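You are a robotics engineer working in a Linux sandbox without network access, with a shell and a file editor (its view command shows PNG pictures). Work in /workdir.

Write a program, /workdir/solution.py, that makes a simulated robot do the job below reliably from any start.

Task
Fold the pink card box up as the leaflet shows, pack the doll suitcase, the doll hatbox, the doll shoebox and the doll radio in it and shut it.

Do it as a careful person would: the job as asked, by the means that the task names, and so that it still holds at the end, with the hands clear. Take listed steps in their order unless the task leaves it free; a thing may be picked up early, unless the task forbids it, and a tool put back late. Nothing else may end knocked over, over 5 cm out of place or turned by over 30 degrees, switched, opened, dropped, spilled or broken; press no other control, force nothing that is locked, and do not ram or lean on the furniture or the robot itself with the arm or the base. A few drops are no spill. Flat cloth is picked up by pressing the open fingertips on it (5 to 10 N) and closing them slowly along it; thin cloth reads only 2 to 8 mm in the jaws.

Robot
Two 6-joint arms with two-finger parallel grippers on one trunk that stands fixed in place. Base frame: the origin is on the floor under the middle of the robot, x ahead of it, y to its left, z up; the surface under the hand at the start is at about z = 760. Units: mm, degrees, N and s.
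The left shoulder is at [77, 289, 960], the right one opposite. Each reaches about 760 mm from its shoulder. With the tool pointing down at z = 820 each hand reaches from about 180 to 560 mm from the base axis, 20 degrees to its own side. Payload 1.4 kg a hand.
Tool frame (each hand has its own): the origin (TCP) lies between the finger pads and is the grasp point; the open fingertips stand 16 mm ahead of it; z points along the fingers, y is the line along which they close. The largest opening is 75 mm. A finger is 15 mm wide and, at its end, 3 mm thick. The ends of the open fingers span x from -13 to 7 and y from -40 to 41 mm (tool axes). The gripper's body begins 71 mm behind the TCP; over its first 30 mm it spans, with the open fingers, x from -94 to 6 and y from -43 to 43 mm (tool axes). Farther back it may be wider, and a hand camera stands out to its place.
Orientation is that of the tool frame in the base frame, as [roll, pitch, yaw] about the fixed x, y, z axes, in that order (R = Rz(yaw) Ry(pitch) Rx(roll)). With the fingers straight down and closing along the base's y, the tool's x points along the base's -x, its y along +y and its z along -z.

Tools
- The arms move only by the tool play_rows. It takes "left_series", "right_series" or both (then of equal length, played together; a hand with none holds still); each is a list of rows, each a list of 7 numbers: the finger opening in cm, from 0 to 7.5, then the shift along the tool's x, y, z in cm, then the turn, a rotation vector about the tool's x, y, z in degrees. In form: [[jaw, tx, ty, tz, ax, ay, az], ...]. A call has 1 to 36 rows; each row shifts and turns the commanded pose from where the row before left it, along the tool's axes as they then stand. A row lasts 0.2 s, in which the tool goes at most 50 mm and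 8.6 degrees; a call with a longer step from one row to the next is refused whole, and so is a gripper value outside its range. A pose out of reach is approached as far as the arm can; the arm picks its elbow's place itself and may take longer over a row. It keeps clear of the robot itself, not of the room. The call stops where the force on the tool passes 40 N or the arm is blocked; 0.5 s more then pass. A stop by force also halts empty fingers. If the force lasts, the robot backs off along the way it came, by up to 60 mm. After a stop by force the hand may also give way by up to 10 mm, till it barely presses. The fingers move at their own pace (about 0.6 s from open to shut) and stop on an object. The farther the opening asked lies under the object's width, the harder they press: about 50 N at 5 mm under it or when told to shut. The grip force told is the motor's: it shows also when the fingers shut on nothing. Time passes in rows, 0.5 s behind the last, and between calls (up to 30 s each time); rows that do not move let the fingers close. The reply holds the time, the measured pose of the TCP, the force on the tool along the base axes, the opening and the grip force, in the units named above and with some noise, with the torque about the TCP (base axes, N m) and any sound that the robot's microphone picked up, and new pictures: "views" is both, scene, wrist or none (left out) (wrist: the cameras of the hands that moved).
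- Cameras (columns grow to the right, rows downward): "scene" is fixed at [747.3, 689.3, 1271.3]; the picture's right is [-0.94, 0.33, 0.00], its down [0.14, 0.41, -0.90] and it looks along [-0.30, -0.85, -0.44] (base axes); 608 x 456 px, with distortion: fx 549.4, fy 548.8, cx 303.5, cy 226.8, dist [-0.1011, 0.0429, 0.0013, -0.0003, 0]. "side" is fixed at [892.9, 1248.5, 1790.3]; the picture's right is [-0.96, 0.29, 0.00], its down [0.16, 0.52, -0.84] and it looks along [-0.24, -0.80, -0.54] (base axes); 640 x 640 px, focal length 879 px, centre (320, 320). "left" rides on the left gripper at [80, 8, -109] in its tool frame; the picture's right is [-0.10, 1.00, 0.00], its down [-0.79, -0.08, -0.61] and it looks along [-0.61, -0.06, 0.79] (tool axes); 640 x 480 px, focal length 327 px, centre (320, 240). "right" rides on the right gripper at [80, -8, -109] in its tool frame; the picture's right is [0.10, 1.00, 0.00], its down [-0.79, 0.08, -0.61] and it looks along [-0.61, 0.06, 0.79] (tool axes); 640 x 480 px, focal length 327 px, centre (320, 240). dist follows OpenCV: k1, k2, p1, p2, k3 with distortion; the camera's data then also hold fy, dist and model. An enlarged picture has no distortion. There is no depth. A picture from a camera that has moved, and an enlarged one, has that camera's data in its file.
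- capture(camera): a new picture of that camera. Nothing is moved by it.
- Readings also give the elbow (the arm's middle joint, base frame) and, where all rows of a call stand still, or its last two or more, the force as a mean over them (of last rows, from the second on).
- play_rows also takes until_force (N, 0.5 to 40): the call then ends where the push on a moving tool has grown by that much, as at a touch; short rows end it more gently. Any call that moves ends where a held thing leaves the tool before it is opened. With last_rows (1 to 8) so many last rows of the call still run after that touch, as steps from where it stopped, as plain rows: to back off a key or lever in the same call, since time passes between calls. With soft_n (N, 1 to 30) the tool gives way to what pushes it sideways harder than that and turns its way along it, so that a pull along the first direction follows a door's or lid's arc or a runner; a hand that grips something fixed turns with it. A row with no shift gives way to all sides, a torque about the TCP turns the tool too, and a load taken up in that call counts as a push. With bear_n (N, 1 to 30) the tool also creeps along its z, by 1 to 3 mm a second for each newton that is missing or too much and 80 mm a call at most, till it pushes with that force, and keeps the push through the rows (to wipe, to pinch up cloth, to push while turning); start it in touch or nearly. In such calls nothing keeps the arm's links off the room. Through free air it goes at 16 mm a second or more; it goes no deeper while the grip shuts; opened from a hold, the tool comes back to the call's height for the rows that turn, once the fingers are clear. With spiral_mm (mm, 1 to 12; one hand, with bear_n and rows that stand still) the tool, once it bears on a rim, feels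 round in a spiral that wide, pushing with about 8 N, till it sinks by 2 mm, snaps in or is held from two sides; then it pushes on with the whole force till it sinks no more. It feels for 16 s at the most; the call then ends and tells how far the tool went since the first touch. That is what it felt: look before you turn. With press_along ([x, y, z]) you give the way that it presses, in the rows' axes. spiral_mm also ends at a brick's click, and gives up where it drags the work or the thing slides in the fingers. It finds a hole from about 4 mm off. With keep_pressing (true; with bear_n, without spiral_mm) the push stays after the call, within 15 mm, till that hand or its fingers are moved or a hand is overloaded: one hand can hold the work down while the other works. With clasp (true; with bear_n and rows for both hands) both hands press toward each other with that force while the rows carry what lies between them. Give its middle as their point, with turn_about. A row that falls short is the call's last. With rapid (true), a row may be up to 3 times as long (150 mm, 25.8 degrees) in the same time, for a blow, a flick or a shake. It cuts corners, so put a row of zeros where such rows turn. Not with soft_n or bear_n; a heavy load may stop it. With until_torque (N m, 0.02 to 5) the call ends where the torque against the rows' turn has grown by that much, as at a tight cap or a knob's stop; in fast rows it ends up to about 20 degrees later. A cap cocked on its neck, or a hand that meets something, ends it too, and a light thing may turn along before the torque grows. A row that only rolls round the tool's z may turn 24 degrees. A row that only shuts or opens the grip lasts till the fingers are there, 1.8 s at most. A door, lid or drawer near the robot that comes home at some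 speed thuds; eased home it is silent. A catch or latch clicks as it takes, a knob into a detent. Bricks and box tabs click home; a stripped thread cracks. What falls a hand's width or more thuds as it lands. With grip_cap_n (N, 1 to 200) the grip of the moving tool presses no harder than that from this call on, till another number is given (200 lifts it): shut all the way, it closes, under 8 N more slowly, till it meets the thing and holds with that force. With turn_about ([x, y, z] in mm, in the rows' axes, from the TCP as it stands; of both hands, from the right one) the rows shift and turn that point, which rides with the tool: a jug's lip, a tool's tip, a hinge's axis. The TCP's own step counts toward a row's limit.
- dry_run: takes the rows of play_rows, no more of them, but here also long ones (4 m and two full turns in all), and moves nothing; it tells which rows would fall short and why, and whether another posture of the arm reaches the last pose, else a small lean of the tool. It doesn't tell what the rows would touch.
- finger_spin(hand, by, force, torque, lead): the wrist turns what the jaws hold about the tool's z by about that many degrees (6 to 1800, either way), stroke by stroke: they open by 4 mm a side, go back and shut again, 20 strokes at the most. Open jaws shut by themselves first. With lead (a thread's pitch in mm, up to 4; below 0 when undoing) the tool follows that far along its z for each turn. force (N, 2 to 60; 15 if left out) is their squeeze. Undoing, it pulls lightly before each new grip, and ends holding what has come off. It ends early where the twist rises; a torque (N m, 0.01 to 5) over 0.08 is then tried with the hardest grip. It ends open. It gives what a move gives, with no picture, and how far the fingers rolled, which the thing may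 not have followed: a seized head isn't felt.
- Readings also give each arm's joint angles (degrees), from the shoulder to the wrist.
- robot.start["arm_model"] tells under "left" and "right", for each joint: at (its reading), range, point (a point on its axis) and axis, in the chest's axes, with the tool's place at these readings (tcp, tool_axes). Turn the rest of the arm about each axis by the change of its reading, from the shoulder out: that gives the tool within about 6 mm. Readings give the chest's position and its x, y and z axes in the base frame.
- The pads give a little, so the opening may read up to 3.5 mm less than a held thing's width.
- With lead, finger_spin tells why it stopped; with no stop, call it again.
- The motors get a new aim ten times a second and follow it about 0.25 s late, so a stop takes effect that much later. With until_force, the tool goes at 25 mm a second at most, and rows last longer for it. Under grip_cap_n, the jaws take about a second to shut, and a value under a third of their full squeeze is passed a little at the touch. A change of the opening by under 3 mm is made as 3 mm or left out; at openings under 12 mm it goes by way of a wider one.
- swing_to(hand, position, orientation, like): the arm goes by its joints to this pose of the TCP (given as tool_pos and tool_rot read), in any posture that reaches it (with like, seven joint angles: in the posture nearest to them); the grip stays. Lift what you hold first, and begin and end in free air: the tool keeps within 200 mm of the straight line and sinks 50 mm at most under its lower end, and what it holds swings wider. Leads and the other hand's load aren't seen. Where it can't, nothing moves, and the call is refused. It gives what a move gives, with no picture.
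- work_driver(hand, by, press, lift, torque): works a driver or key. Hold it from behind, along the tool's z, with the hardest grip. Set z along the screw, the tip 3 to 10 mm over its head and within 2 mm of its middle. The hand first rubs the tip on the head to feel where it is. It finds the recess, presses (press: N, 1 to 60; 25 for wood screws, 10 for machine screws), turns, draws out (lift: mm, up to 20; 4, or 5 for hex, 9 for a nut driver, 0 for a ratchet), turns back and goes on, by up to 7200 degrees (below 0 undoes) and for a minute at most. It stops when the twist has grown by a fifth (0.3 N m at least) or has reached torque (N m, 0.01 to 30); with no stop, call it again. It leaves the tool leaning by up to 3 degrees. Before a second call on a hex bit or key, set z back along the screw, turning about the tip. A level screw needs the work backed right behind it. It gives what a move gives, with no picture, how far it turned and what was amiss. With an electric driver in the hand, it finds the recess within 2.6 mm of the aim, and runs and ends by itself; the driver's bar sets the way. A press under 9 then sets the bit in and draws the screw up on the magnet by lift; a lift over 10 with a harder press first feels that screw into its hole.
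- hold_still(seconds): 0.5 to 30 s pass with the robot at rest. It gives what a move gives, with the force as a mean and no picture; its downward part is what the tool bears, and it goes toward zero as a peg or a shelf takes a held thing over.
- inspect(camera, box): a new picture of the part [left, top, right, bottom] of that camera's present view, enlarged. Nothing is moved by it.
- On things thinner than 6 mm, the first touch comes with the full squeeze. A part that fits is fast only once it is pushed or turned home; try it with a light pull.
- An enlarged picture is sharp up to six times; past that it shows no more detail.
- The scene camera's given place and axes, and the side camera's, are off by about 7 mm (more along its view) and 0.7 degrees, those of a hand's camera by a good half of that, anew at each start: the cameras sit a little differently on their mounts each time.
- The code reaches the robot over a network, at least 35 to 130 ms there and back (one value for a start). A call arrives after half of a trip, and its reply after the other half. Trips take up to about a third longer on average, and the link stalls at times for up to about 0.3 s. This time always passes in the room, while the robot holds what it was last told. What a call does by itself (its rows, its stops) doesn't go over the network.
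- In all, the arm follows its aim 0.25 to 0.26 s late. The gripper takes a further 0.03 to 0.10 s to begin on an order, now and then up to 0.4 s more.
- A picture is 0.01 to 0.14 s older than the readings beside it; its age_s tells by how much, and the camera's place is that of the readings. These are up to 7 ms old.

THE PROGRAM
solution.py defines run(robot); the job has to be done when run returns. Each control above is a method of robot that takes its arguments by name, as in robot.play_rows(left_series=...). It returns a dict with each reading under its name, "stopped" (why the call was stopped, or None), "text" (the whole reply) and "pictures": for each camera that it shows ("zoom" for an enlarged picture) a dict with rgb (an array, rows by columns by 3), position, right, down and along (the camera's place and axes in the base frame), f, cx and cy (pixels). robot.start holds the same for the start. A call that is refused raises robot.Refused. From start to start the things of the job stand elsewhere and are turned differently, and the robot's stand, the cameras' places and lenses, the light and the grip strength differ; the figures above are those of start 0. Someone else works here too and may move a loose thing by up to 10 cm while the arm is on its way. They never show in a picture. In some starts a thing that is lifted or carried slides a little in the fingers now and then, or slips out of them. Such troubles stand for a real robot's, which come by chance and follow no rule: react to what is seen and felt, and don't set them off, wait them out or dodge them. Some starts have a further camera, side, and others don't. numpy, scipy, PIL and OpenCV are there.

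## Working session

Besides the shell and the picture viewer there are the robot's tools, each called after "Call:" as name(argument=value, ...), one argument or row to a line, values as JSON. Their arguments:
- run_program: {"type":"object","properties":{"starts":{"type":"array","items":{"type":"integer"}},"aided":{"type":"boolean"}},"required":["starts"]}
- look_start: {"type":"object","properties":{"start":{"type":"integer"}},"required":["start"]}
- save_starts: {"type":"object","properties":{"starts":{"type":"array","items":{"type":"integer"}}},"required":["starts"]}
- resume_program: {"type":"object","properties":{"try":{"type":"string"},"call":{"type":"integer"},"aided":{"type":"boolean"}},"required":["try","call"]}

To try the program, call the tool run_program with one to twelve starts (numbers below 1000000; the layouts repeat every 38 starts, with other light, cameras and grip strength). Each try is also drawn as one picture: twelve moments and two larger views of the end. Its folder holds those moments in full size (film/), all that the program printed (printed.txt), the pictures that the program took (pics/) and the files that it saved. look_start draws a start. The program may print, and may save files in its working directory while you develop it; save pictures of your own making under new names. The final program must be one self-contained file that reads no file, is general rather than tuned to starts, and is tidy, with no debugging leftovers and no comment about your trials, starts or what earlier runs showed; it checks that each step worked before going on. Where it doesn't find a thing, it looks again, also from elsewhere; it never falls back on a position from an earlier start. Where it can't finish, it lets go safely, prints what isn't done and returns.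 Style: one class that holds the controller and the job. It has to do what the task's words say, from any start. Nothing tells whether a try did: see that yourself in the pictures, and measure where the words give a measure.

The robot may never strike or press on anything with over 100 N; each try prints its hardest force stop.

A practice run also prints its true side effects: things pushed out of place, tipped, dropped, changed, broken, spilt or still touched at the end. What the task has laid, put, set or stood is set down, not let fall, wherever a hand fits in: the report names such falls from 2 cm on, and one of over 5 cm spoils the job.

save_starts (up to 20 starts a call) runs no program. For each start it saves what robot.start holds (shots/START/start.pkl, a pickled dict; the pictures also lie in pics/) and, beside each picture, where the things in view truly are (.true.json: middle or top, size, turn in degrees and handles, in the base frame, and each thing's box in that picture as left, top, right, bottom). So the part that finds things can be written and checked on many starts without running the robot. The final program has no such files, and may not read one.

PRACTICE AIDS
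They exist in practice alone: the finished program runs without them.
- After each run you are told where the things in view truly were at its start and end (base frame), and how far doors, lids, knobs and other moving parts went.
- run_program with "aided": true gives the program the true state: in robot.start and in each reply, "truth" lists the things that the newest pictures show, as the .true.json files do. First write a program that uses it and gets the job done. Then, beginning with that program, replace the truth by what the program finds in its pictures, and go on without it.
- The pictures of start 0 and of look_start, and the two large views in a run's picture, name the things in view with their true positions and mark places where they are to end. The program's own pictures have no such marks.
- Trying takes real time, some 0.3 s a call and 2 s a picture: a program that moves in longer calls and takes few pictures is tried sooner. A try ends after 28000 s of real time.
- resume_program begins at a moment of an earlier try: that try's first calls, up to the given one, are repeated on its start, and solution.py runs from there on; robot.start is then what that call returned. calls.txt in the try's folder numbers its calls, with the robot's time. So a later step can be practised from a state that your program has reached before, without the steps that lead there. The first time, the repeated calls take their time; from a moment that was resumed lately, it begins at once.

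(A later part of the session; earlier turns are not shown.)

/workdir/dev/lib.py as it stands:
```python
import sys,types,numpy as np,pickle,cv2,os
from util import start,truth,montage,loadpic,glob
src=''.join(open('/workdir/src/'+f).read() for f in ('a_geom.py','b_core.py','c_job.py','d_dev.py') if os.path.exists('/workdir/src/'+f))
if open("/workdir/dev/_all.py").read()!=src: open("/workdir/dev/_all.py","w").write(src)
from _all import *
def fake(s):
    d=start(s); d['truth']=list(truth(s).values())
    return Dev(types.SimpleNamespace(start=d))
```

```bash
cd /workdir/dev; cat _all.py; sed -n 12,80p off.py; sed -n 325,352p ../src/a_geom.py; cat offall.sh offsum.py
```

```text
"""Folds the pink card box, packs the four doll things in it and shuts it.

Lengths are in mm, angles in degrees. The box frame has its origin on the table under the middle of the
box's bottom, x to the box's right, y toward its lid and z up.
"""
import re
from contextlib import suppress
from copy import copy
from functools import lru_cache, reduce
from itertools import permutations, product
from types import SimpleNamespace

import cv2
import numpy as np
from scipy import ndimage
from scipy.spatial.transform import Rotation

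TABLE = 760.0
X, Y, Z = np.eye(3)


def turn(vector):
    """Rotation matrices of rotation vectors."""
    vector = np.asarray(vector, float)
    return Rotation.from_rotvec(vector.reshape(-1, 3), degrees=True).as_matrix().reshape(vector.shape + (3,))


def about(axis, angle):
    """Rotation matrices of angles about one axis."""
    cross = np.cross(np.eye(3), axis)
    return np.eye(3) + np.multiply.outer(sin(angle), cross) + np.multiply.outer(1 - cos(angle), cross @ cross)


def turn_of(matrix):
    return Rotation.from_matrix(matrix).as_rotvec(degrees=True)


def apply(matrix, vector):
    return (matrix @ np.asarray(vector, float)[..., None])[..., 0]


def unit(vector):
    return vector / np.maximum(np.linalg.norm(vector, axis=-1, keepdims=True), 1e-9)


def sin(angle):
    return np.sin(np.radians(angle))


def cos(angle):
    return np.cos(np.radians(angle))


def atan2(y, x):
    return np.degrees(np.arctan2(y, x))


def acos(value):
    return np.degrees(np.arccos(np.clip(value, -1, 1)))


def varied(move, **changes):
    return SimpleNamespace(**vars(move) | changes)


def variant(move, number):
    """One of a move's variants."""
    return varied(move, **{name: value[number] for name, value in vars(move).items()
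                           if isinstance(value, np.ndarray) and len(value) == len(move.merit)})


# ---------------------------------------------------------------- the arms

SIDE = {'left': 1, 'right': -1}
OTHER = {'left': 'right', 'right': 'left'}
LIMITS = np.array([[-148, 173], [-88, 118], [2, 175], [-88, 88], [2, 178], [-118, 118.]])
FLANGE = np.array([[0, 0, 1], [0, 1, 0], [-1, 0, 0.]])
DOWN = np.diag([-1., 1, -1])
UPPER, FORE, WRIST, HAND = 264.0, 252.24, 74.0, np.array([44, 0, 166.3])
FORE_BEND, TIP = 13.76, np.array([.75, 0, 15.5])
STIFFNESS = np.array([80, 80, 80, 10, 10, 10.])  # N m for a radian
GIVE = 195  # how far the tool may be sent beyond what it touches before the arm counts as blocked
MOUNT = {hand: (np.array([[-.0976 * s, .9952, 0], [-.787, -.0772 * s, -.6122], [-.6093, -.0597 * s, .7907]]).T,
                np.array([80, 7.8 * s, -109.4])) for hand, s in SIDE.items()}


def arm_foot(hand):
    return np.array([60, 300. * SIDE[hand], 960])


def chain(hand, q):
    """The tool's place and axes, and a point on and the direction of each joint's axis."""
    q, s = np.asarray(q, float), SIDE[hand]
    plane = about(Z, -s * q[..., 0])
    out, across = plane[..., 0], plane[..., 1]
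    slope = q[..., 1] + q[..., 2] - 90
    pitch = slope + q[..., 3]
    points = [arm_foot(hand) + 0 * out]
    for length, dip in ((20, 0 * slope), (UPPER, q[..., 1] - 90), (FORE, slope - FORE_BEND), (WRIST, pitch)):
        points.append(points[-1] + length * (cos(dip)[..., None] * out - sin(dip)[..., None] * Z))
    wrist = plane @ about(Y, pitch)
    axes = wrist @ about(Z, s * (q[..., 4] - 90)) @ about(X, -s * q[..., 5]) @ FLANGE
    directions = [-s * plane[..., 2], across, across, across, s * wrist[..., 2], -s * axes[..., 2]]
    return points[-1] + axes @ HAND, axes, np.stack(points + points[-1:], -2), np.stack(directions, -2)


def forward(hand, q):
    return chain(hand, q)[:2]


def inverse(hand, place, axes):
    """Joint angles for tool poses, and how far they stay inside the arm's reach and limits."""
    s = SIDE[hand]
    wrist = place - axes @ HAND - arm_foot(hand)
    far = np.hypot(wrist[..., 0], wrist[..., 1])
    east, north = wrist[..., :1] / far[..., None], wrist[..., 1:2] / far[..., None]
    out, across, up = east * axes[..., 0, :] + north * axes[..., 1, :], east * axes[..., 1, :] - north * axes[..., 0, :], axes[..., 2, :]
    level = np.hypot(out[..., 2], up[..., 2]) + 1e-9
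    ahead, down = out[..., 2] / level, -up[..., 2] / level
    r, z = far - 20 - WRIST * ahead, wrist[..., 2] + WRIST * down
    span = np.hypot(r, z)
    elbow = 180 + FORE_BEND - acos((UPPER ** 2 + FORE ** 2 - span ** 2) / (2 * UPPER * FORE))
    shoulder = 90 - atan2(z, r) - acos((UPPER ** 2 + span ** 2 - FORE ** 2) / (2 * UPPER * span))
    roll = atan2(across[..., 0] / level, -down * out[..., 0] - ahead * up[..., 0])
    q = np.stack([-s * atan2(wrist[..., 1], wrist[..., 0]), shoulder, elbow, atan2(down, ahead) - shoulder - elbow + 90,
                  90 + s * atan2(across[..., 2], level), -s * roll], -1)
    return q, np.minimum(joint_room(q), UPPER + FORE - span)


def jacobian(hand, q, point):
    """Metres that a point of the tool goes for a radian of each joint."""
    _, _, points, directions = chain(hand, q)
    return np.cross(directions, point - points) / 1000


def shift_by(hand, q, change):
    """How far a change of the joints takes the tool."""
    return np.linalg.norm(forward(hand, q + change)[0] - forward(hand, q)[0], axis=-1)


def joint_room(q):
    return np.minimum(q - LIMITS[:, 0], LIMITS[:, 1] - q).min(-1)


def finger_points(side, opening):
    """Corners of slices through one finger, in the tool frame."""
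    slices = ((15.5, -5, 2.2), (8, -13, 3.6), (0, -22, 5), (-13, -39, 7), (-26, -58, 12), (-45, -95, 20), (-65, -95, 23))
    return np.array([[[x, side * (opening / 2 + y), z] for x, y in ((6.5, 0), (6.5, thick), (back, thick), (back, 0))]
                     for z, back, thick in slices])


def finger_tip(side, opening):
    return TIP + np.multiply.outer(side * opening / 2, Y)


@lru_cache(64)
def hand_balls(opening):
    """Balls [x, y, z, radius] that outline the hand, in the tool frame."""
    balls = []
    for side in (1, -1):
        slices = finger_points(side, opening)
        for upper, lower in zip(slices[:-1], slices[1:]):
            for u in (0, .5):
                a, b, c, d = upper + u * (lower - upper)
                count = int((a[0] - d[0]) / 9) + 2
                balls += [[*p, 0] for p in np.r_[np.linspace(a, d, count), np.linspace(b, c, count)]]
    balls += [[x, y, -80, 15] for x in np.linspace(-82, -8, 5) for y in np.linspace(-30, 30, 4)]
    balls += [[-44, 0, z, 33] for z in (-110, -135, -166)]
    balls += [[x, 0, -124, 14] for x in (0, 20, 40, 60)] + [[90, 0, -117, 27]]
    return np.array(balls)


def link_balls(points, directions, side):
    """Balls that outline the wrist with its motor, the forearm and the upper arm."""
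    shares = [(3, 0, 42), (3, .5, 38), (3, 1, 38)] + [(k, u, 44) for k in (1, 2) for u in (.4, .6, .8)] + \
             [(2, 0, 52), (2, .2, 50)]
    centres = [points[..., k, :] * (1 - u) + points[..., k + 1, :] * u for k, u, _ in shares]
    centres += [points[..., 4, :] + side * out * directions[..., 4, :] for out in (45, 70)]
    return np.stack(centres, -2), np.array([radius for _, _, radius in shares] + [38, 38.])


def foremost(axes, direction, depth=99.):
    """The point of a finger's pad that lies farthest in a direction, among those near its lowest point."""
    x, z = [6.5, 6.5, -5, -13, -22, -39], [-20, 15.5, 15.5, 8, 0, -13]
    share = np.linspace(0, 5, 61)
    outline = np.c_[np.interp(share, range(6), x), 0 * share, np.interp(share, range(6), z)]
    placed = outline @ np.swapaxes(axes, -1, -2)
    near = placed[..., 2] <= placed[..., 2].min(-1, keepdims=True) + depth
    return outline[np.where(near, placed @ direction, -np.inf).argmax(-1)]


# The largest parts of a hand, for rough checks: [x, y, z, radius].
BULK = np.array([[-44, 0, -90, 55], [90, 0, -117, 37], [-44, 0, -170, 50], [-40, 0, -35, 20]])
# How far each ball of an arm may be off when the fingertips are where they should be.
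LOOSE = np.r_[np.clip(.06 * (15.5 - hand_balls(0)[:, 2]), 0, 8), [8] * 13]


# ---------------------------------------------------------------- the box

def box_panels():
    """name: parent, a point on the crease, its direction, the outline (anticlockwise), its cut edges."""
    def mirror(outline):
        return [(-x, y) for x, y in outline][::-1]

    def both(half):
        return half + mirror(half)

    panels = {
        'base': (None, (0, 0), (1, 0), both([(96.5, -71.5), (96.5, 71.5)]), []),
        'front': ('base', (0, -71.5), (-1, 0), both([(98, -119.5), (98, -71.5)]), [0, 2]),
        'top': ('front', (0, -119.5), (-1, 0), both([(93.5, -126.4), (93.5, -119.5)]), []),
        'inner': ('top', (0, -126.4), (-1, 0), both([(90.4, -172.9), (93.5, -126.4)]), [0, 2]),
        'back': ('base', (0, 71.5), (1, 0), both([(96.3, 71.5), (96.3, 119.5)]), [0, 2]),
        'lid': ('back', (0, 119.5), (1, 0), both([(92, 119.5), (92, 253.2)]), []),
        'flap': ('lid', (0, 253.2), (1, 0), both([(87, 253.2), (75.3, 293.5)]), [0, 1, 2])}
    for tag, s in (('R', 1), ('L', -1)):
        for name, parent, point, axis, outline, cuts in (
                ('side', 'base', (96.5, 0), (0, -1), [(96.5, -68.3), (144.6, -68.3), (144.6, 68.3), (96.5, 68.3)], [1]),
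                ('ear', 'side' + tag, (0, -68.3), (-1, 0),
                 [(99.6, -68.3), (99.6, -128.3), (132.8, -128.3), (142.9, -108), (142.9, -68.3)], [0, 1, 2, 3]),
                ('rear', 'side' + tag, (0, 68.3), (1, 0),
                 [(99.6, 68.3), (142.9, 68.3), (142.9, 104), (132.8, 124), (99.6, 124)], [1, 2, 3, 4]),
                ('wing', 'lid', (92, 0), (0, -1),
                 [(92, 125), (99, 126), (107, 131), (115.5, 141), (124, 153), (132, 170), (132, 231.4), (92, 247)],
                 [1, 2, 3, 4, 5, 6])):
            if s < 0:
                outline, cuts = mirror(outline), [(len(outline) - 2 - i) % len(outline) for i in cuts]
            panels[name + tag] = (parent, (s * point[0], point[1]), (axis[0], s * axis[1]), outline, cuts)
    return {name: (parent, np.array([*point, 1.5]), np.array([*axis, 0.]), np.array(outline, float), cuts)
            for name, (parent, point, axis, outline, cuts) in panels.items()}


PANELS = box_panels()
NAMES = list(PANELS)
NUMBER = {name: k for k, name in enumerate(NAMES)}
TORQUE = 190.0  # N mm that it takes to fold a long crease
MIDDLE, RIM = ((-60, -55), (60, 55)), ((-30, -68), (30, -67))


def carriers(name):
    """The panels whose creases move this one."""
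    return [name] + carriers(PANELS[name][0]) if PANELS[name][0] else []


CARRIED = np.array([[other in carriers(name) for other in NAMES] for name in NAMES])


def panel_frames(angles):
    """Turn and shift that take each panel from the flat blank to its place in the box frame."""
    turns = turn(np.array([panel[2] for panel in PANELS.values()]) * np.asarray(angles)[:, None])
    axes, shifts = [np.eye(3)], [np.zeros(3)]
    for k, (parent, point, *_) in list(enumerate(PANELS.values()))[1:]:
        axes.append(axes[NUMBER[parent]] @ turns[k])
        shifts.append(axes[NUMBER[parent]] @ (point - turns[k] @ point) + shifts[NUMBER[parent]])
    return np.array(axes), np.array(shifts)


def edge_samples(step=4):
    """Rows [panel, x, y, outward x, outward y] along the blank's cut edges."""
    rows = []
    for k, (name, (_, _, _, outline, cuts)) in enumerate(PANELS.items()):
        edges = [(outline[i], outline[(i + 1) % len(outline)]) for i in cuts]
        if name == 'base':
            for x0, x1 in ((34.5, 71.1), (-71.1, -34.5)):
                edges += [((x0, -62.8), (x1, -62.8)), ((x1, -67.5), (x0, -67.5))]
        if name == 'inner':
            edges += [((x0, y), (x1, y)) for x0, x1, y in ((-90.4, -71, -172.9), (-68, -38, -175.7), (-35, 35, -172.9),
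                                                           (38, 68, -175.7), (71, 90.4, -172.9))]
        for a, b in np.array(edges, float).reshape(-1, 2, 2):
            count, along = max(1, int(np.linalg.norm(b - a) / step)), unit(b - a)
            rows += [[k, *(a + (b - a) * (i + .5) / count), along[1], -along[0]] for i in range(count)]
    return np.array(rows)


EDGES = edge_samples()


def outside(name, flat):
    """How far points of the flat blank lie outside a panel's outline (below zero: inside)."""
    outline = PANELS[name][3]
    along = unit(np.roll(outline, -1, 0) - outline)
    normals = np.c_[along[:, 1], -along[:, 0]]
    return (flat[..., :2] @ normals.T - (outline * normals).sum(1)).max(-1)


def card_samples(step=18):
    """Rows [panel, x, y] spread over the blank."""
    rows = []
    for k, (name, (*_, outline, _)) in enumerate(PANELS.items()):
        lines = [np.linspace(low, high, int((high - low) / step) + 2) for low, high in zip(outline.min(0), outline.max(0))]
        grid = np.array(list(product(*lines)))
        rows += [[k, *point] for point in (*grid[outside(name, grid) < .1], *outline)]
    return np.unique(rows, axis=0)


CARD = card_samples()


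def card_points(frames):
    k = CARD[:, 0].astype(int)
    return apply(frames[0][k], np.c_[CARD[:, 1:], 0 * k + 1.5]) + frames[1][k]


def tilted(frames, angle):
    """The panels' frames when the box rides on its front edge."""
    swing, edge = about(X, angle), -73 * Y
    return swing @ frames[0], (frames[1] - edge) @ swing.T + edge


def panel_gap(frames, name, points):
    """Distance of points of the box frame from a panel."""
    k = NUMBER[name]
    flat = (points - frames[1][k]) @ frames[0][k]
    beside, above = outside(name, flat), abs(flat[..., 2] - 1.5) - 1.5
    return np.hypot(np.maximum(beside, 0), np.maximum(above, 0)) + np.minimum(np.maximum(beside, above), 0)


def card_between(frames, eye, points, own, upto=.995):
    """Whether the ray from the eye to each point meets a panel other than its own."""
    met = np.zeros(len(points), bool)
    for k, name in enumerate(NAMES):
        start = (eye - frames[1][k]) @ frames[0][k]
        ray = (points - eye) @ frames[0][k]
        share = (1.5 - start[2]) / np.where(abs(ray[:, 2]) < 1e-9, 1e-9, ray[:, 2])
        met |= (outside(name, start + share[:, None] * ray) < 0) & (share > 0) & (share < upto) & (own != k)
    return met


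# ---------------------------------------------------------------- the things to pack

# name: size and hue
ITEMS = {'suitcase': ((60, 42, 18), 180), 'hatbox': ((44, 44, 18), 275), 'shoebox': ((50, 30, 18), 48), 'radio': ((52, 30, 17), 0)}
STOWAGE = np.array([[-84, -54], [84, 62]])  # the part of the box's bottom that its wings and flap leave free


def item_outline(name):
    """Points around an item's foot and top, from the middle of its foot."""
    angles = np.arange(0, 360, 15)
    ring = np.c_[cos(angles), sin(angles)]
    ring = ring if name == 'hatbox' else ring / abs(ring).max(1, keepdims=True)
    return np.array([[*point, z] for point in ring / 2 for z in (0, 1)]) * ITEMS[name][0]


def item_points(name, pose):
    """An item's outline in the base frame. Its pose is x, y, yaw and the height of its foot over the table."""
< truncated lines 346-2087 >
...    return
        self.make_room(groups)

    def withdraw(self):
        """Lets go and lifts the hands off the work."""
        hold, self.hold = self.hold, None
        for hand in sorted(SIDE, key=lambda hand: bool(hold) and hand == hold.hand):
            if self.tool(hand)[0][2] < 90:
                with suppress(Stopped):
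                    self.follow(hand, self.stay(hand))
                    place, axes = self.tool(hand)
                    if not hold or hand != hold.hand:
                        self.clamp(hand, min(self.opening(hand) + 18, 75))
                    self.follow(hand, [place + 12 * (Z - axes[:, 2]), place + 60 * Z - 25 * axes[:, 2]], step=7)

    def work(self):
        """Takes the steps until all are done. One that has come undone is taken again."""
        def to_do():
            return [left for group in groups if (left := [step for step in group if not step.done()])]

        groups, troubles = [], 0
        try:
            self.look_around()
            groups = self.steps()
            for _ in range(70):
                if not to_do() or troubles > 8:
                    break
                try:
                    self.advance(to_do())
                except Trouble as trouble:
                    print(trouble)
                    troubles += not isinstance(trouble, Moved)
                    self.withdraw()
                    self.look()
        except (GivenUp, Trouble) as trouble:
            print(trouble)
            self.withdraw()
        with suppress(Trouble):
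            self.unpin()
            self.bring({hand: (PARK, 75) for hand in SIDE})
        left = [step.name for group in to_do() for step in group] if groups else ['everything']
        print('not done: ' + ', '.join(left) if left else 'the box is folded, packed and shut')


import pickle, time, os, inspect, traceback
np.set_printoptions(precision=1, suppress=True, linewidth=220)
TRUE = {'front': 'front wall', 'top': 'wall top', 'inner': 'inner wall', 'back': 'back wall', 'lid': 'lid', 'flap': 'lid flap',
        'sideR': 'right side', 'sideL': 'left side', 'earR': 'right front ear', 'earL': 'left front ear',
        'rearR': 'right back ear', 'rearL': 'left back ear', 'wingR': 'right lid wing', 'wingL': 'left lid wing'}
T0 = time.time()


def slim(p):
    return {k: (cv2.imencode('.png', v)[1] if k == 'rgb' else v) for k, v in p.items() if k != 'image'}


class Spy:
    def __init__(self, robot, job):
        self.robot, self.job, self.start = robot, job, robot.start

    def __getattr__(self, name):
        def call(**k):
            r = getattr(self.robot, name)(**k); j = self.job
            j.calls += 1
            if name != 'dry_run': j.take_truth(r)
            if name == 'play_rows':
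                ex = [l for l in r['text'].split('\n') if l and not l.startswith(('t:', 'left_', 'right_', 'chest', 'stops so far')) and 'joints allow' not in l]
                if ex: j.say('   !!', j.calls, [e[:130] for e in ex], loud=False)
            return r
        return call


class Dev(BoxJob):
    cheat, record, quiet = True, True, True

    def __init__(self, robot):
        self.tr, self.calls, self.looks, self.shown = {}, 0, 0, {}
        super().__init__(Spy(robot, self))
        self.take_truth(robot.start)

    def say(self, *a, loud=False):
        with open('log.txt', 'a') as f: print(*a, file=f)
        if loud or not self.quiet: print(*a)

    def trace(self, *a):
        self.say('     ', *a)

    def take_truth(self, reply):
        self.fresh = {t['name'].replace('pink card box', '').strip(): t for t in reply.get('truth', [])}
        self.tr.update(self.fresh)

    def ta(self):
        out = []
        for n, m in TRUE.items():
            if m in self.tr and abs(self.tr[m]['now'] - self.shown.get(n, 0)) > .9:
                self.shown[n] = self.tr[m]['now']; out.append(f"{n}={self.shown[n]:.0f}")
        if '' in self.tr and abs(self.tb() - self.shown.get('box', 0)).max() > 1.5:
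            self.shown['box'] = self.tb(); out.append(f'box {self.tb()}')
        return ' '.join(out)

    def tb(self):
        t = self.tr['']; return np.array([*t['centre'][:2], t['yaw']])

    def true_angles(self):
        return np.array([self.tr[TRUE[n]]['now'] if TRUE.get(n) in self.tr else self.angle(n) for n in NAMES])

    def status(self, hand, tag='', tip=(0, 0, 15)):
        p, R = self.tool(hand); g, G = self.tool(hand, self.goal[hand])
        F = self.box_frame()[0].T @ np.array(self.reply[hand + '_contact_force'])
        self.say(f'{self.calls:3d} {tag} tip', p + R @ tip, 'err', p + R @ tip - g - G @ tip, 'F', F, 'w', self.opening(hand), self.ta(), f"t={self.reply['t']:.0f}/{time.time() - T0:.0f}")

    def follow(self, hand, places, axes=None, jaws=None, forces=0., tip=(0, 0, 15), step=4):
        who = inspect.stack()[1].function
        try: super().follow(hand, places, axes, jaws, forces, tip, step)
        finally: self.status(hand, hand[0] + ' ' + who, tip)

    def choose(self, moves, busy=None):
        t = time.time(); r = super().choose(moves, busy); h, m, q, hold = r
        if inspect.stack()[1].function != 'can':
            self.say('   chose', h, 'q', q[1], f'lean {acos(-m.axes[1][2, 2]):.0f}', 'at', m.places[1], 'hold', hold and (hold.places[1], round(acos(-hold.axes[1][2, 2]))), f'{time.time() - t:.0f}s')
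        return r

    def update(self, pictures, names):
        self.looks += 1
        if self.record:
            pickle.dump(dict(x=self.x, P=self.P, names=names, pics=[slim(p) for p in pictures], true=self.true_angles(), tb=self.tb() if '' in self.tr else None, white=self.white,
                             who=[f.function for f in inspect.stack()[2:4]], calls=self.calls), open(f'look{self.looks:03d}.pkl', 'wb'))
        if not self.cheat:
            return super().update(pictures, names)
        if not hasattr(self, 'tb0'): self.tb0 = self.x[BOX] - self.tb()
        off = (self.x[BOX] - self.tb() - self.tb0 + 180) % 360 - 180
        if abs(off).max() > 4: self.x[BOX] -= off
        self.x[CREASES] = self.true_angles(); self.forget(CREASES, .5); self.doubt(BOX, [1, 1, .4])
        for p in pictures: self.study(p)
        self.say(f'   look {self.looks} box off', (self.x[BOX] - self.tb() - self.tb0 + 180) % 360 - 180, self.ta())
        self.x[CREASES] = self.true_angles()

    def fit_item(self, name, views, pose, reach=45):
        ok = super().fit_item(name, views, pose, reach); t = self.tr.get('doll ' + name)
        if t and name in self.items and self.table is not None:
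            self.say('   item', name, ok, self.items[name], 'off', self.items[name][:2] - t['centre'][:2], round((self.items[name][2] - t['yaw'] + 90) % 180 - 90), 'z', t['centre'][2], 'tilt', t.get('tilt'))
            if self.record and len(views) == 1: pickle.dump(dict(x=self.x, P=self.P, pics=[slim(views[0].picture)], white=self.white, name=name, pose=pose, t=t, items=self.items), open(f'spot{self.calls:03d}.pkl', 'wb'))
        return ok

    def settle(self, poses, pictures):
        if self.record: pickle.dump(dict(x=self.x, P=self.P, poses=poses, pics=[slim(p) for p in pictures], white=self.white, tb=self.tb() if '' in self.tr else None), open('survey.pkl', 'wb'))
        super().settle(poses, pictures)
        if '' in self.tr: self.say('   settled off', (self.x[BOX] - self.tb() + 180) % 360 - 180)

    def slide(self, poses):
        self.say('   slide from', self.x[BOX], 'to', poses[-1], 'in', len(poses)); super().slide(poses)

    def advance(self, groups):
        self.save(f'at{self.calls:03d}.pkl')
        self.say(f'ADVANCE call {self.calls}', [s.name for s in groups[0]])
        try: super().advance(groups)
        except Trouble as e: self.say('TROUBLE', e); raise

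    def save(self, name):
        if not self.record: return
        keep = {k: getattr(self, k) for k in ('x', 'P', 'aim', 'goal', 'jaw', 'items', 'calls', 'tr', 'force', 'hold', 'tb0', 'white', 'clicks', 'looks', 'fallen') if hasattr(self, k)}
        pickle.dump(keep, open(name, 'wb'))
        if not os.path.exists('room.pkl'):
            pickle.dump(dict(field=np.float16(self.field), table=self.table, fixed={n: slim(p) | dict(rgb=p['rgb']) for n, p in self.fixed.items()}), open('room.pkl', 'wb'))

    def load(self, folder, call):
        self.__dict__.update(pickle.load(open(f'{folder}/at{call:03d}.pkl', 'rb'))); self.__dict__.update(pickle.load(open(f'{folder}/room.pkl', 'rb')))
        self.field = np.float32(self.field); self.take_truth(self.reply); self.look_around = lambda: None

    def go(self):
        try: self.work()
        except Exception: print(traceback.format_exc()[-900:])
        print(f"t={self.reply['t']:.0f} real {time.time() - T0:.0f} cpu {time.process_time():.0f}")
                if row[0]*10>s.held[h]: s.held[h]=0
                s.w[h]=max(row[0]*10,s.held[h])
            s.q[h]=s.c.pending.get(h,s.c.goal[h])
            r[h+'_joint angles']=np.insert(s.q[h],2,0); r[h+'_grip_width']=s.w[h]; r[h+'_contact_force']=[0,0,0]
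        return r
class Off(BoxJob):
    verbose=True
    def __init__(c,s):
        d=start(s); r=Ideal(d); super().__init__(r); r.c=c; c.s=s; c.log=[]
        t=truth(s)['pink card box']; c.x[BOX]=[*t['centre'][:2],t['yaw']]
        h,c.table,c.items=pickle.load(open(f'/workdir/dev/maps/{s}.pkl','rb')); c.field=distance_field(h); c.h=h
        c.t0=time.time()
    def say(c,*a):
        c.log.append(' '.join(map(str,a)))
        if c.verbose: print(*a,flush=True)
    def trace(c,*a):
        if a[0]=='STEP': c.step=a[1]
    def look_around(c):
        for h in SIDE: c.goal[h]=PARK; c.aim[h]=forward(h,PARK); c.robot.q[h]=PARK
        c.reply=c.robot.play_rows(left_series=[[7.5,0,0,0,0,0,0]])
    def look(c,**e):
        c.x[CREASES]=c.angles(**e); c.robot.t+=1
        if e: c.say(f'  {c.step}', 'ok', c.last, f't={c.robot.t:.0f} real {time.time()-c.t0:.0f}')
        if 'inner' in e: c.clicks=2; c.x[CREASES]=c.angles(top=90,inner=90)
    def choose(c,moves,busy=None):
        r=super().choose(moves,busy); c.last=r[0]; return r
    def spot(c,*a,**k): return True
    pending={}
    def play(c,hand,goals,jaw=None,extra=None):
        c.pending={hand:np.reshape(goals,(-1,6))[-1]}; super().play(hand,goals,jaw,extra); c.pending={}
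    def clamp(c,hand,jaw,force=200):
        f=inspect.stack()[1].frame.f_locals
        if jaw==0 and hasattr(f.get('move'),'width'): c.robot.held[hand]=f['move'].width
        return super().clamp(hand,jaw,force)
    def carry(c,moves,t):
        super().carry(moves,t); c.say('  carried',moves[0].item,c.last, f't={c.robot.t:.0f} real {time.time()-c.t0:.0f}')
    def slide(c,poses):
        c.say('  slide from',c.x[BOX],'to',poses[-1],'in',len(poses),f'real {time.time()-c.t0:.0f}'); super().slide(poses)
    def advance(c,groups):
        try: super().advance(groups)
        except Trouble as e: c.say('  TROUBLE',[s.name for s in groups[0]],e); c.nt=getattr(c,'nt',0)+1
        if getattr(c,'nt',0)>2: raise GivenUp('too many troubles')
def setang(c,**k): c.x[CREASES]=c.angles(**k)
def why(c):
    """print why variants fail"""
    def options(hand, move, count):
        r=BoxJob.options(c,hand,move,count)
        q,room=c.joints(hand,move.places,move.axes); ok=np.nonzero(room.min(1)>5)[0][:60]
        print('  opt',hand,len(r[0]),'reach',(room.min(1)>5).sum(),'/',len(room), 'best',r[2][:1])
        if len(r[0])<12 and len(ok):
            for k,(jaw,shape) in enumerate(zip(move.jaws,move.shapes)):
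                g=c.gaps(hand,q[ok,k],jaw,shape,skip=('arm',*move.skip))
                bad={n:(round(float(v.max()),1),round(float((v>(-3 if n in move.touch else 1.5)).mean()),2)) for n,v in g.items() if (v>(-3 if n in move.touch else 1.5)).mean()<.5}
                if bad: print('     key',k,bad)
        elif len(ok)==0: print('     room per key',room.max(0).round(0))
        return r
    c.options=options
def draw(c,extra=()):
    im=cv2.applyColorMap(np.uint8(np.clip(c.h/330,0,1)*255),cv2.COLORMAP_TURBO)[...,::-1].copy(); im[c.table>0]=90; im[:36,73:247]//=2
    im=cv2.resize(im,None,fx=3,fy=3,interpolation=cv2.INTER_NEAREST)
    px=lambda p:np.int32(((p[...,:2]-CORNER[:2])/CELL*3+1)[...,::-1])
    for pose,col in [(c.x[BOX],(255,150,170)),*[(e,(0,255,0)) for e in extra]]:
        fr=c.shape()
        for k,n in enumerate(NAMES):
            o=PANELS[n][3]@fr[0][k][:,:2].T+fr[1][k]; cv2.polylines(im,[px(in_room(np.array([pose]),o)[0])],True,col,1)
    for n,p in c.items.items(): cv2.polylines(im,[px(item_points(n,p))],True,(255,255,0),1)
    for h in SIDE: cv2.circle(im,px(arm_foot(h)).tolist(),5,(255,0,0),-1)
    im=im[570:0:-1,780:90:-1].copy(); cv2.putText(im,str(c.s),(2,22),0,.8,(255,255,255)); return im
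def real(run,s,call):
        met |= (outside(name, start + share[:, None] * ray) < 0) & (share > 0) & (share < upto) & (own != k)
    return met


# ---------------------------------------------------------------- the things to pack

# name: size and hue
ITEMS = {'suitcase': ((60, 42, 18), 180), 'hatbox': ((44, 44, 18), 275), 'shoebox': ((50, 30, 18), 48), 'radio': ((52, 30, 17), 0)}
STOWAGE = np.array([[-84, -54], [84, 62]])  # the part of the box's bottom that its wings and flap leave free


def item_outline(name):
    """Points around an item's foot and top, from the middle of its foot."""
    angles = np.arange(0, 360, 15)
    ring = np.c_[cos(angles), sin(angles)]
    ring = ring if name == 'hatbox' else ring / abs(ring).max(1, keepdims=True)
    return np.array([[*point, z] for point in ring / 2 for z in (0, 1)]) * ITEMS[name][0]


def item_points(name, pose):
    """An item's outline in the base frame. Its pose is x, y, yaw and the height of its foot over the table."""
    return in_room(pose[None], item_outline(name))[0] + pose[3] * Z


# ---------------------------------------------------------------- the room

CELL, CORNER, CELLS = 5, np.array([0, -800, TABLE]), np.array([220, 290, 80])
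GROUND = np.stack(np.meshgrid(*map(np.arange, CELLS[:2]), 0, indexing='ij'), -1)[:, :, 0] * CELL + CORNER
#!/bin/bash
export OMP_NUM_THREADS=1 OPENBLAS_NUM_THREADS=1
python -c "import lib"
for s in ${@:-$(seq 0 37)}; do echo $s; done | xargs -P2 -I{} sh -c 'python off.py {} > /tmp/off{}.txt 2>&1'
import re,sys
for s in (map(int,sys.argv[1:]) if sys.argv[1:] else range(38)):
    try: L=open(f'/tmp/off{s}.txt').read().split('\n')
    except: continue
    o=[]
    for l in L:
        w=l.split()
        if not w: continue
        if w[0]=='slide': x=f'>{w[w.index("in")+1]}'
        elif len(w)>1 and w[1]=='ok': x=w[0][:2]+w[0][-1]*(w[0][-1] in 'LR')
        elif w[0]=='carried': x='P'
        elif w[0]=='TROUBLE': x='!'+l.split(']')[1][5:19].replace(' ','_')
        elif w[0]=='Traceback': x='CRASH'
        elif l.startswith('the box is'): x='DONE'
        else: continue
        if not o or x!=o[-1] or x[0] in 'P>': o.append(x)
    t=re.findall(r't=(\d+) real (\d+)','\n'.join(L))
    print(s,' '.join(o),t[-1] if t else '')
```

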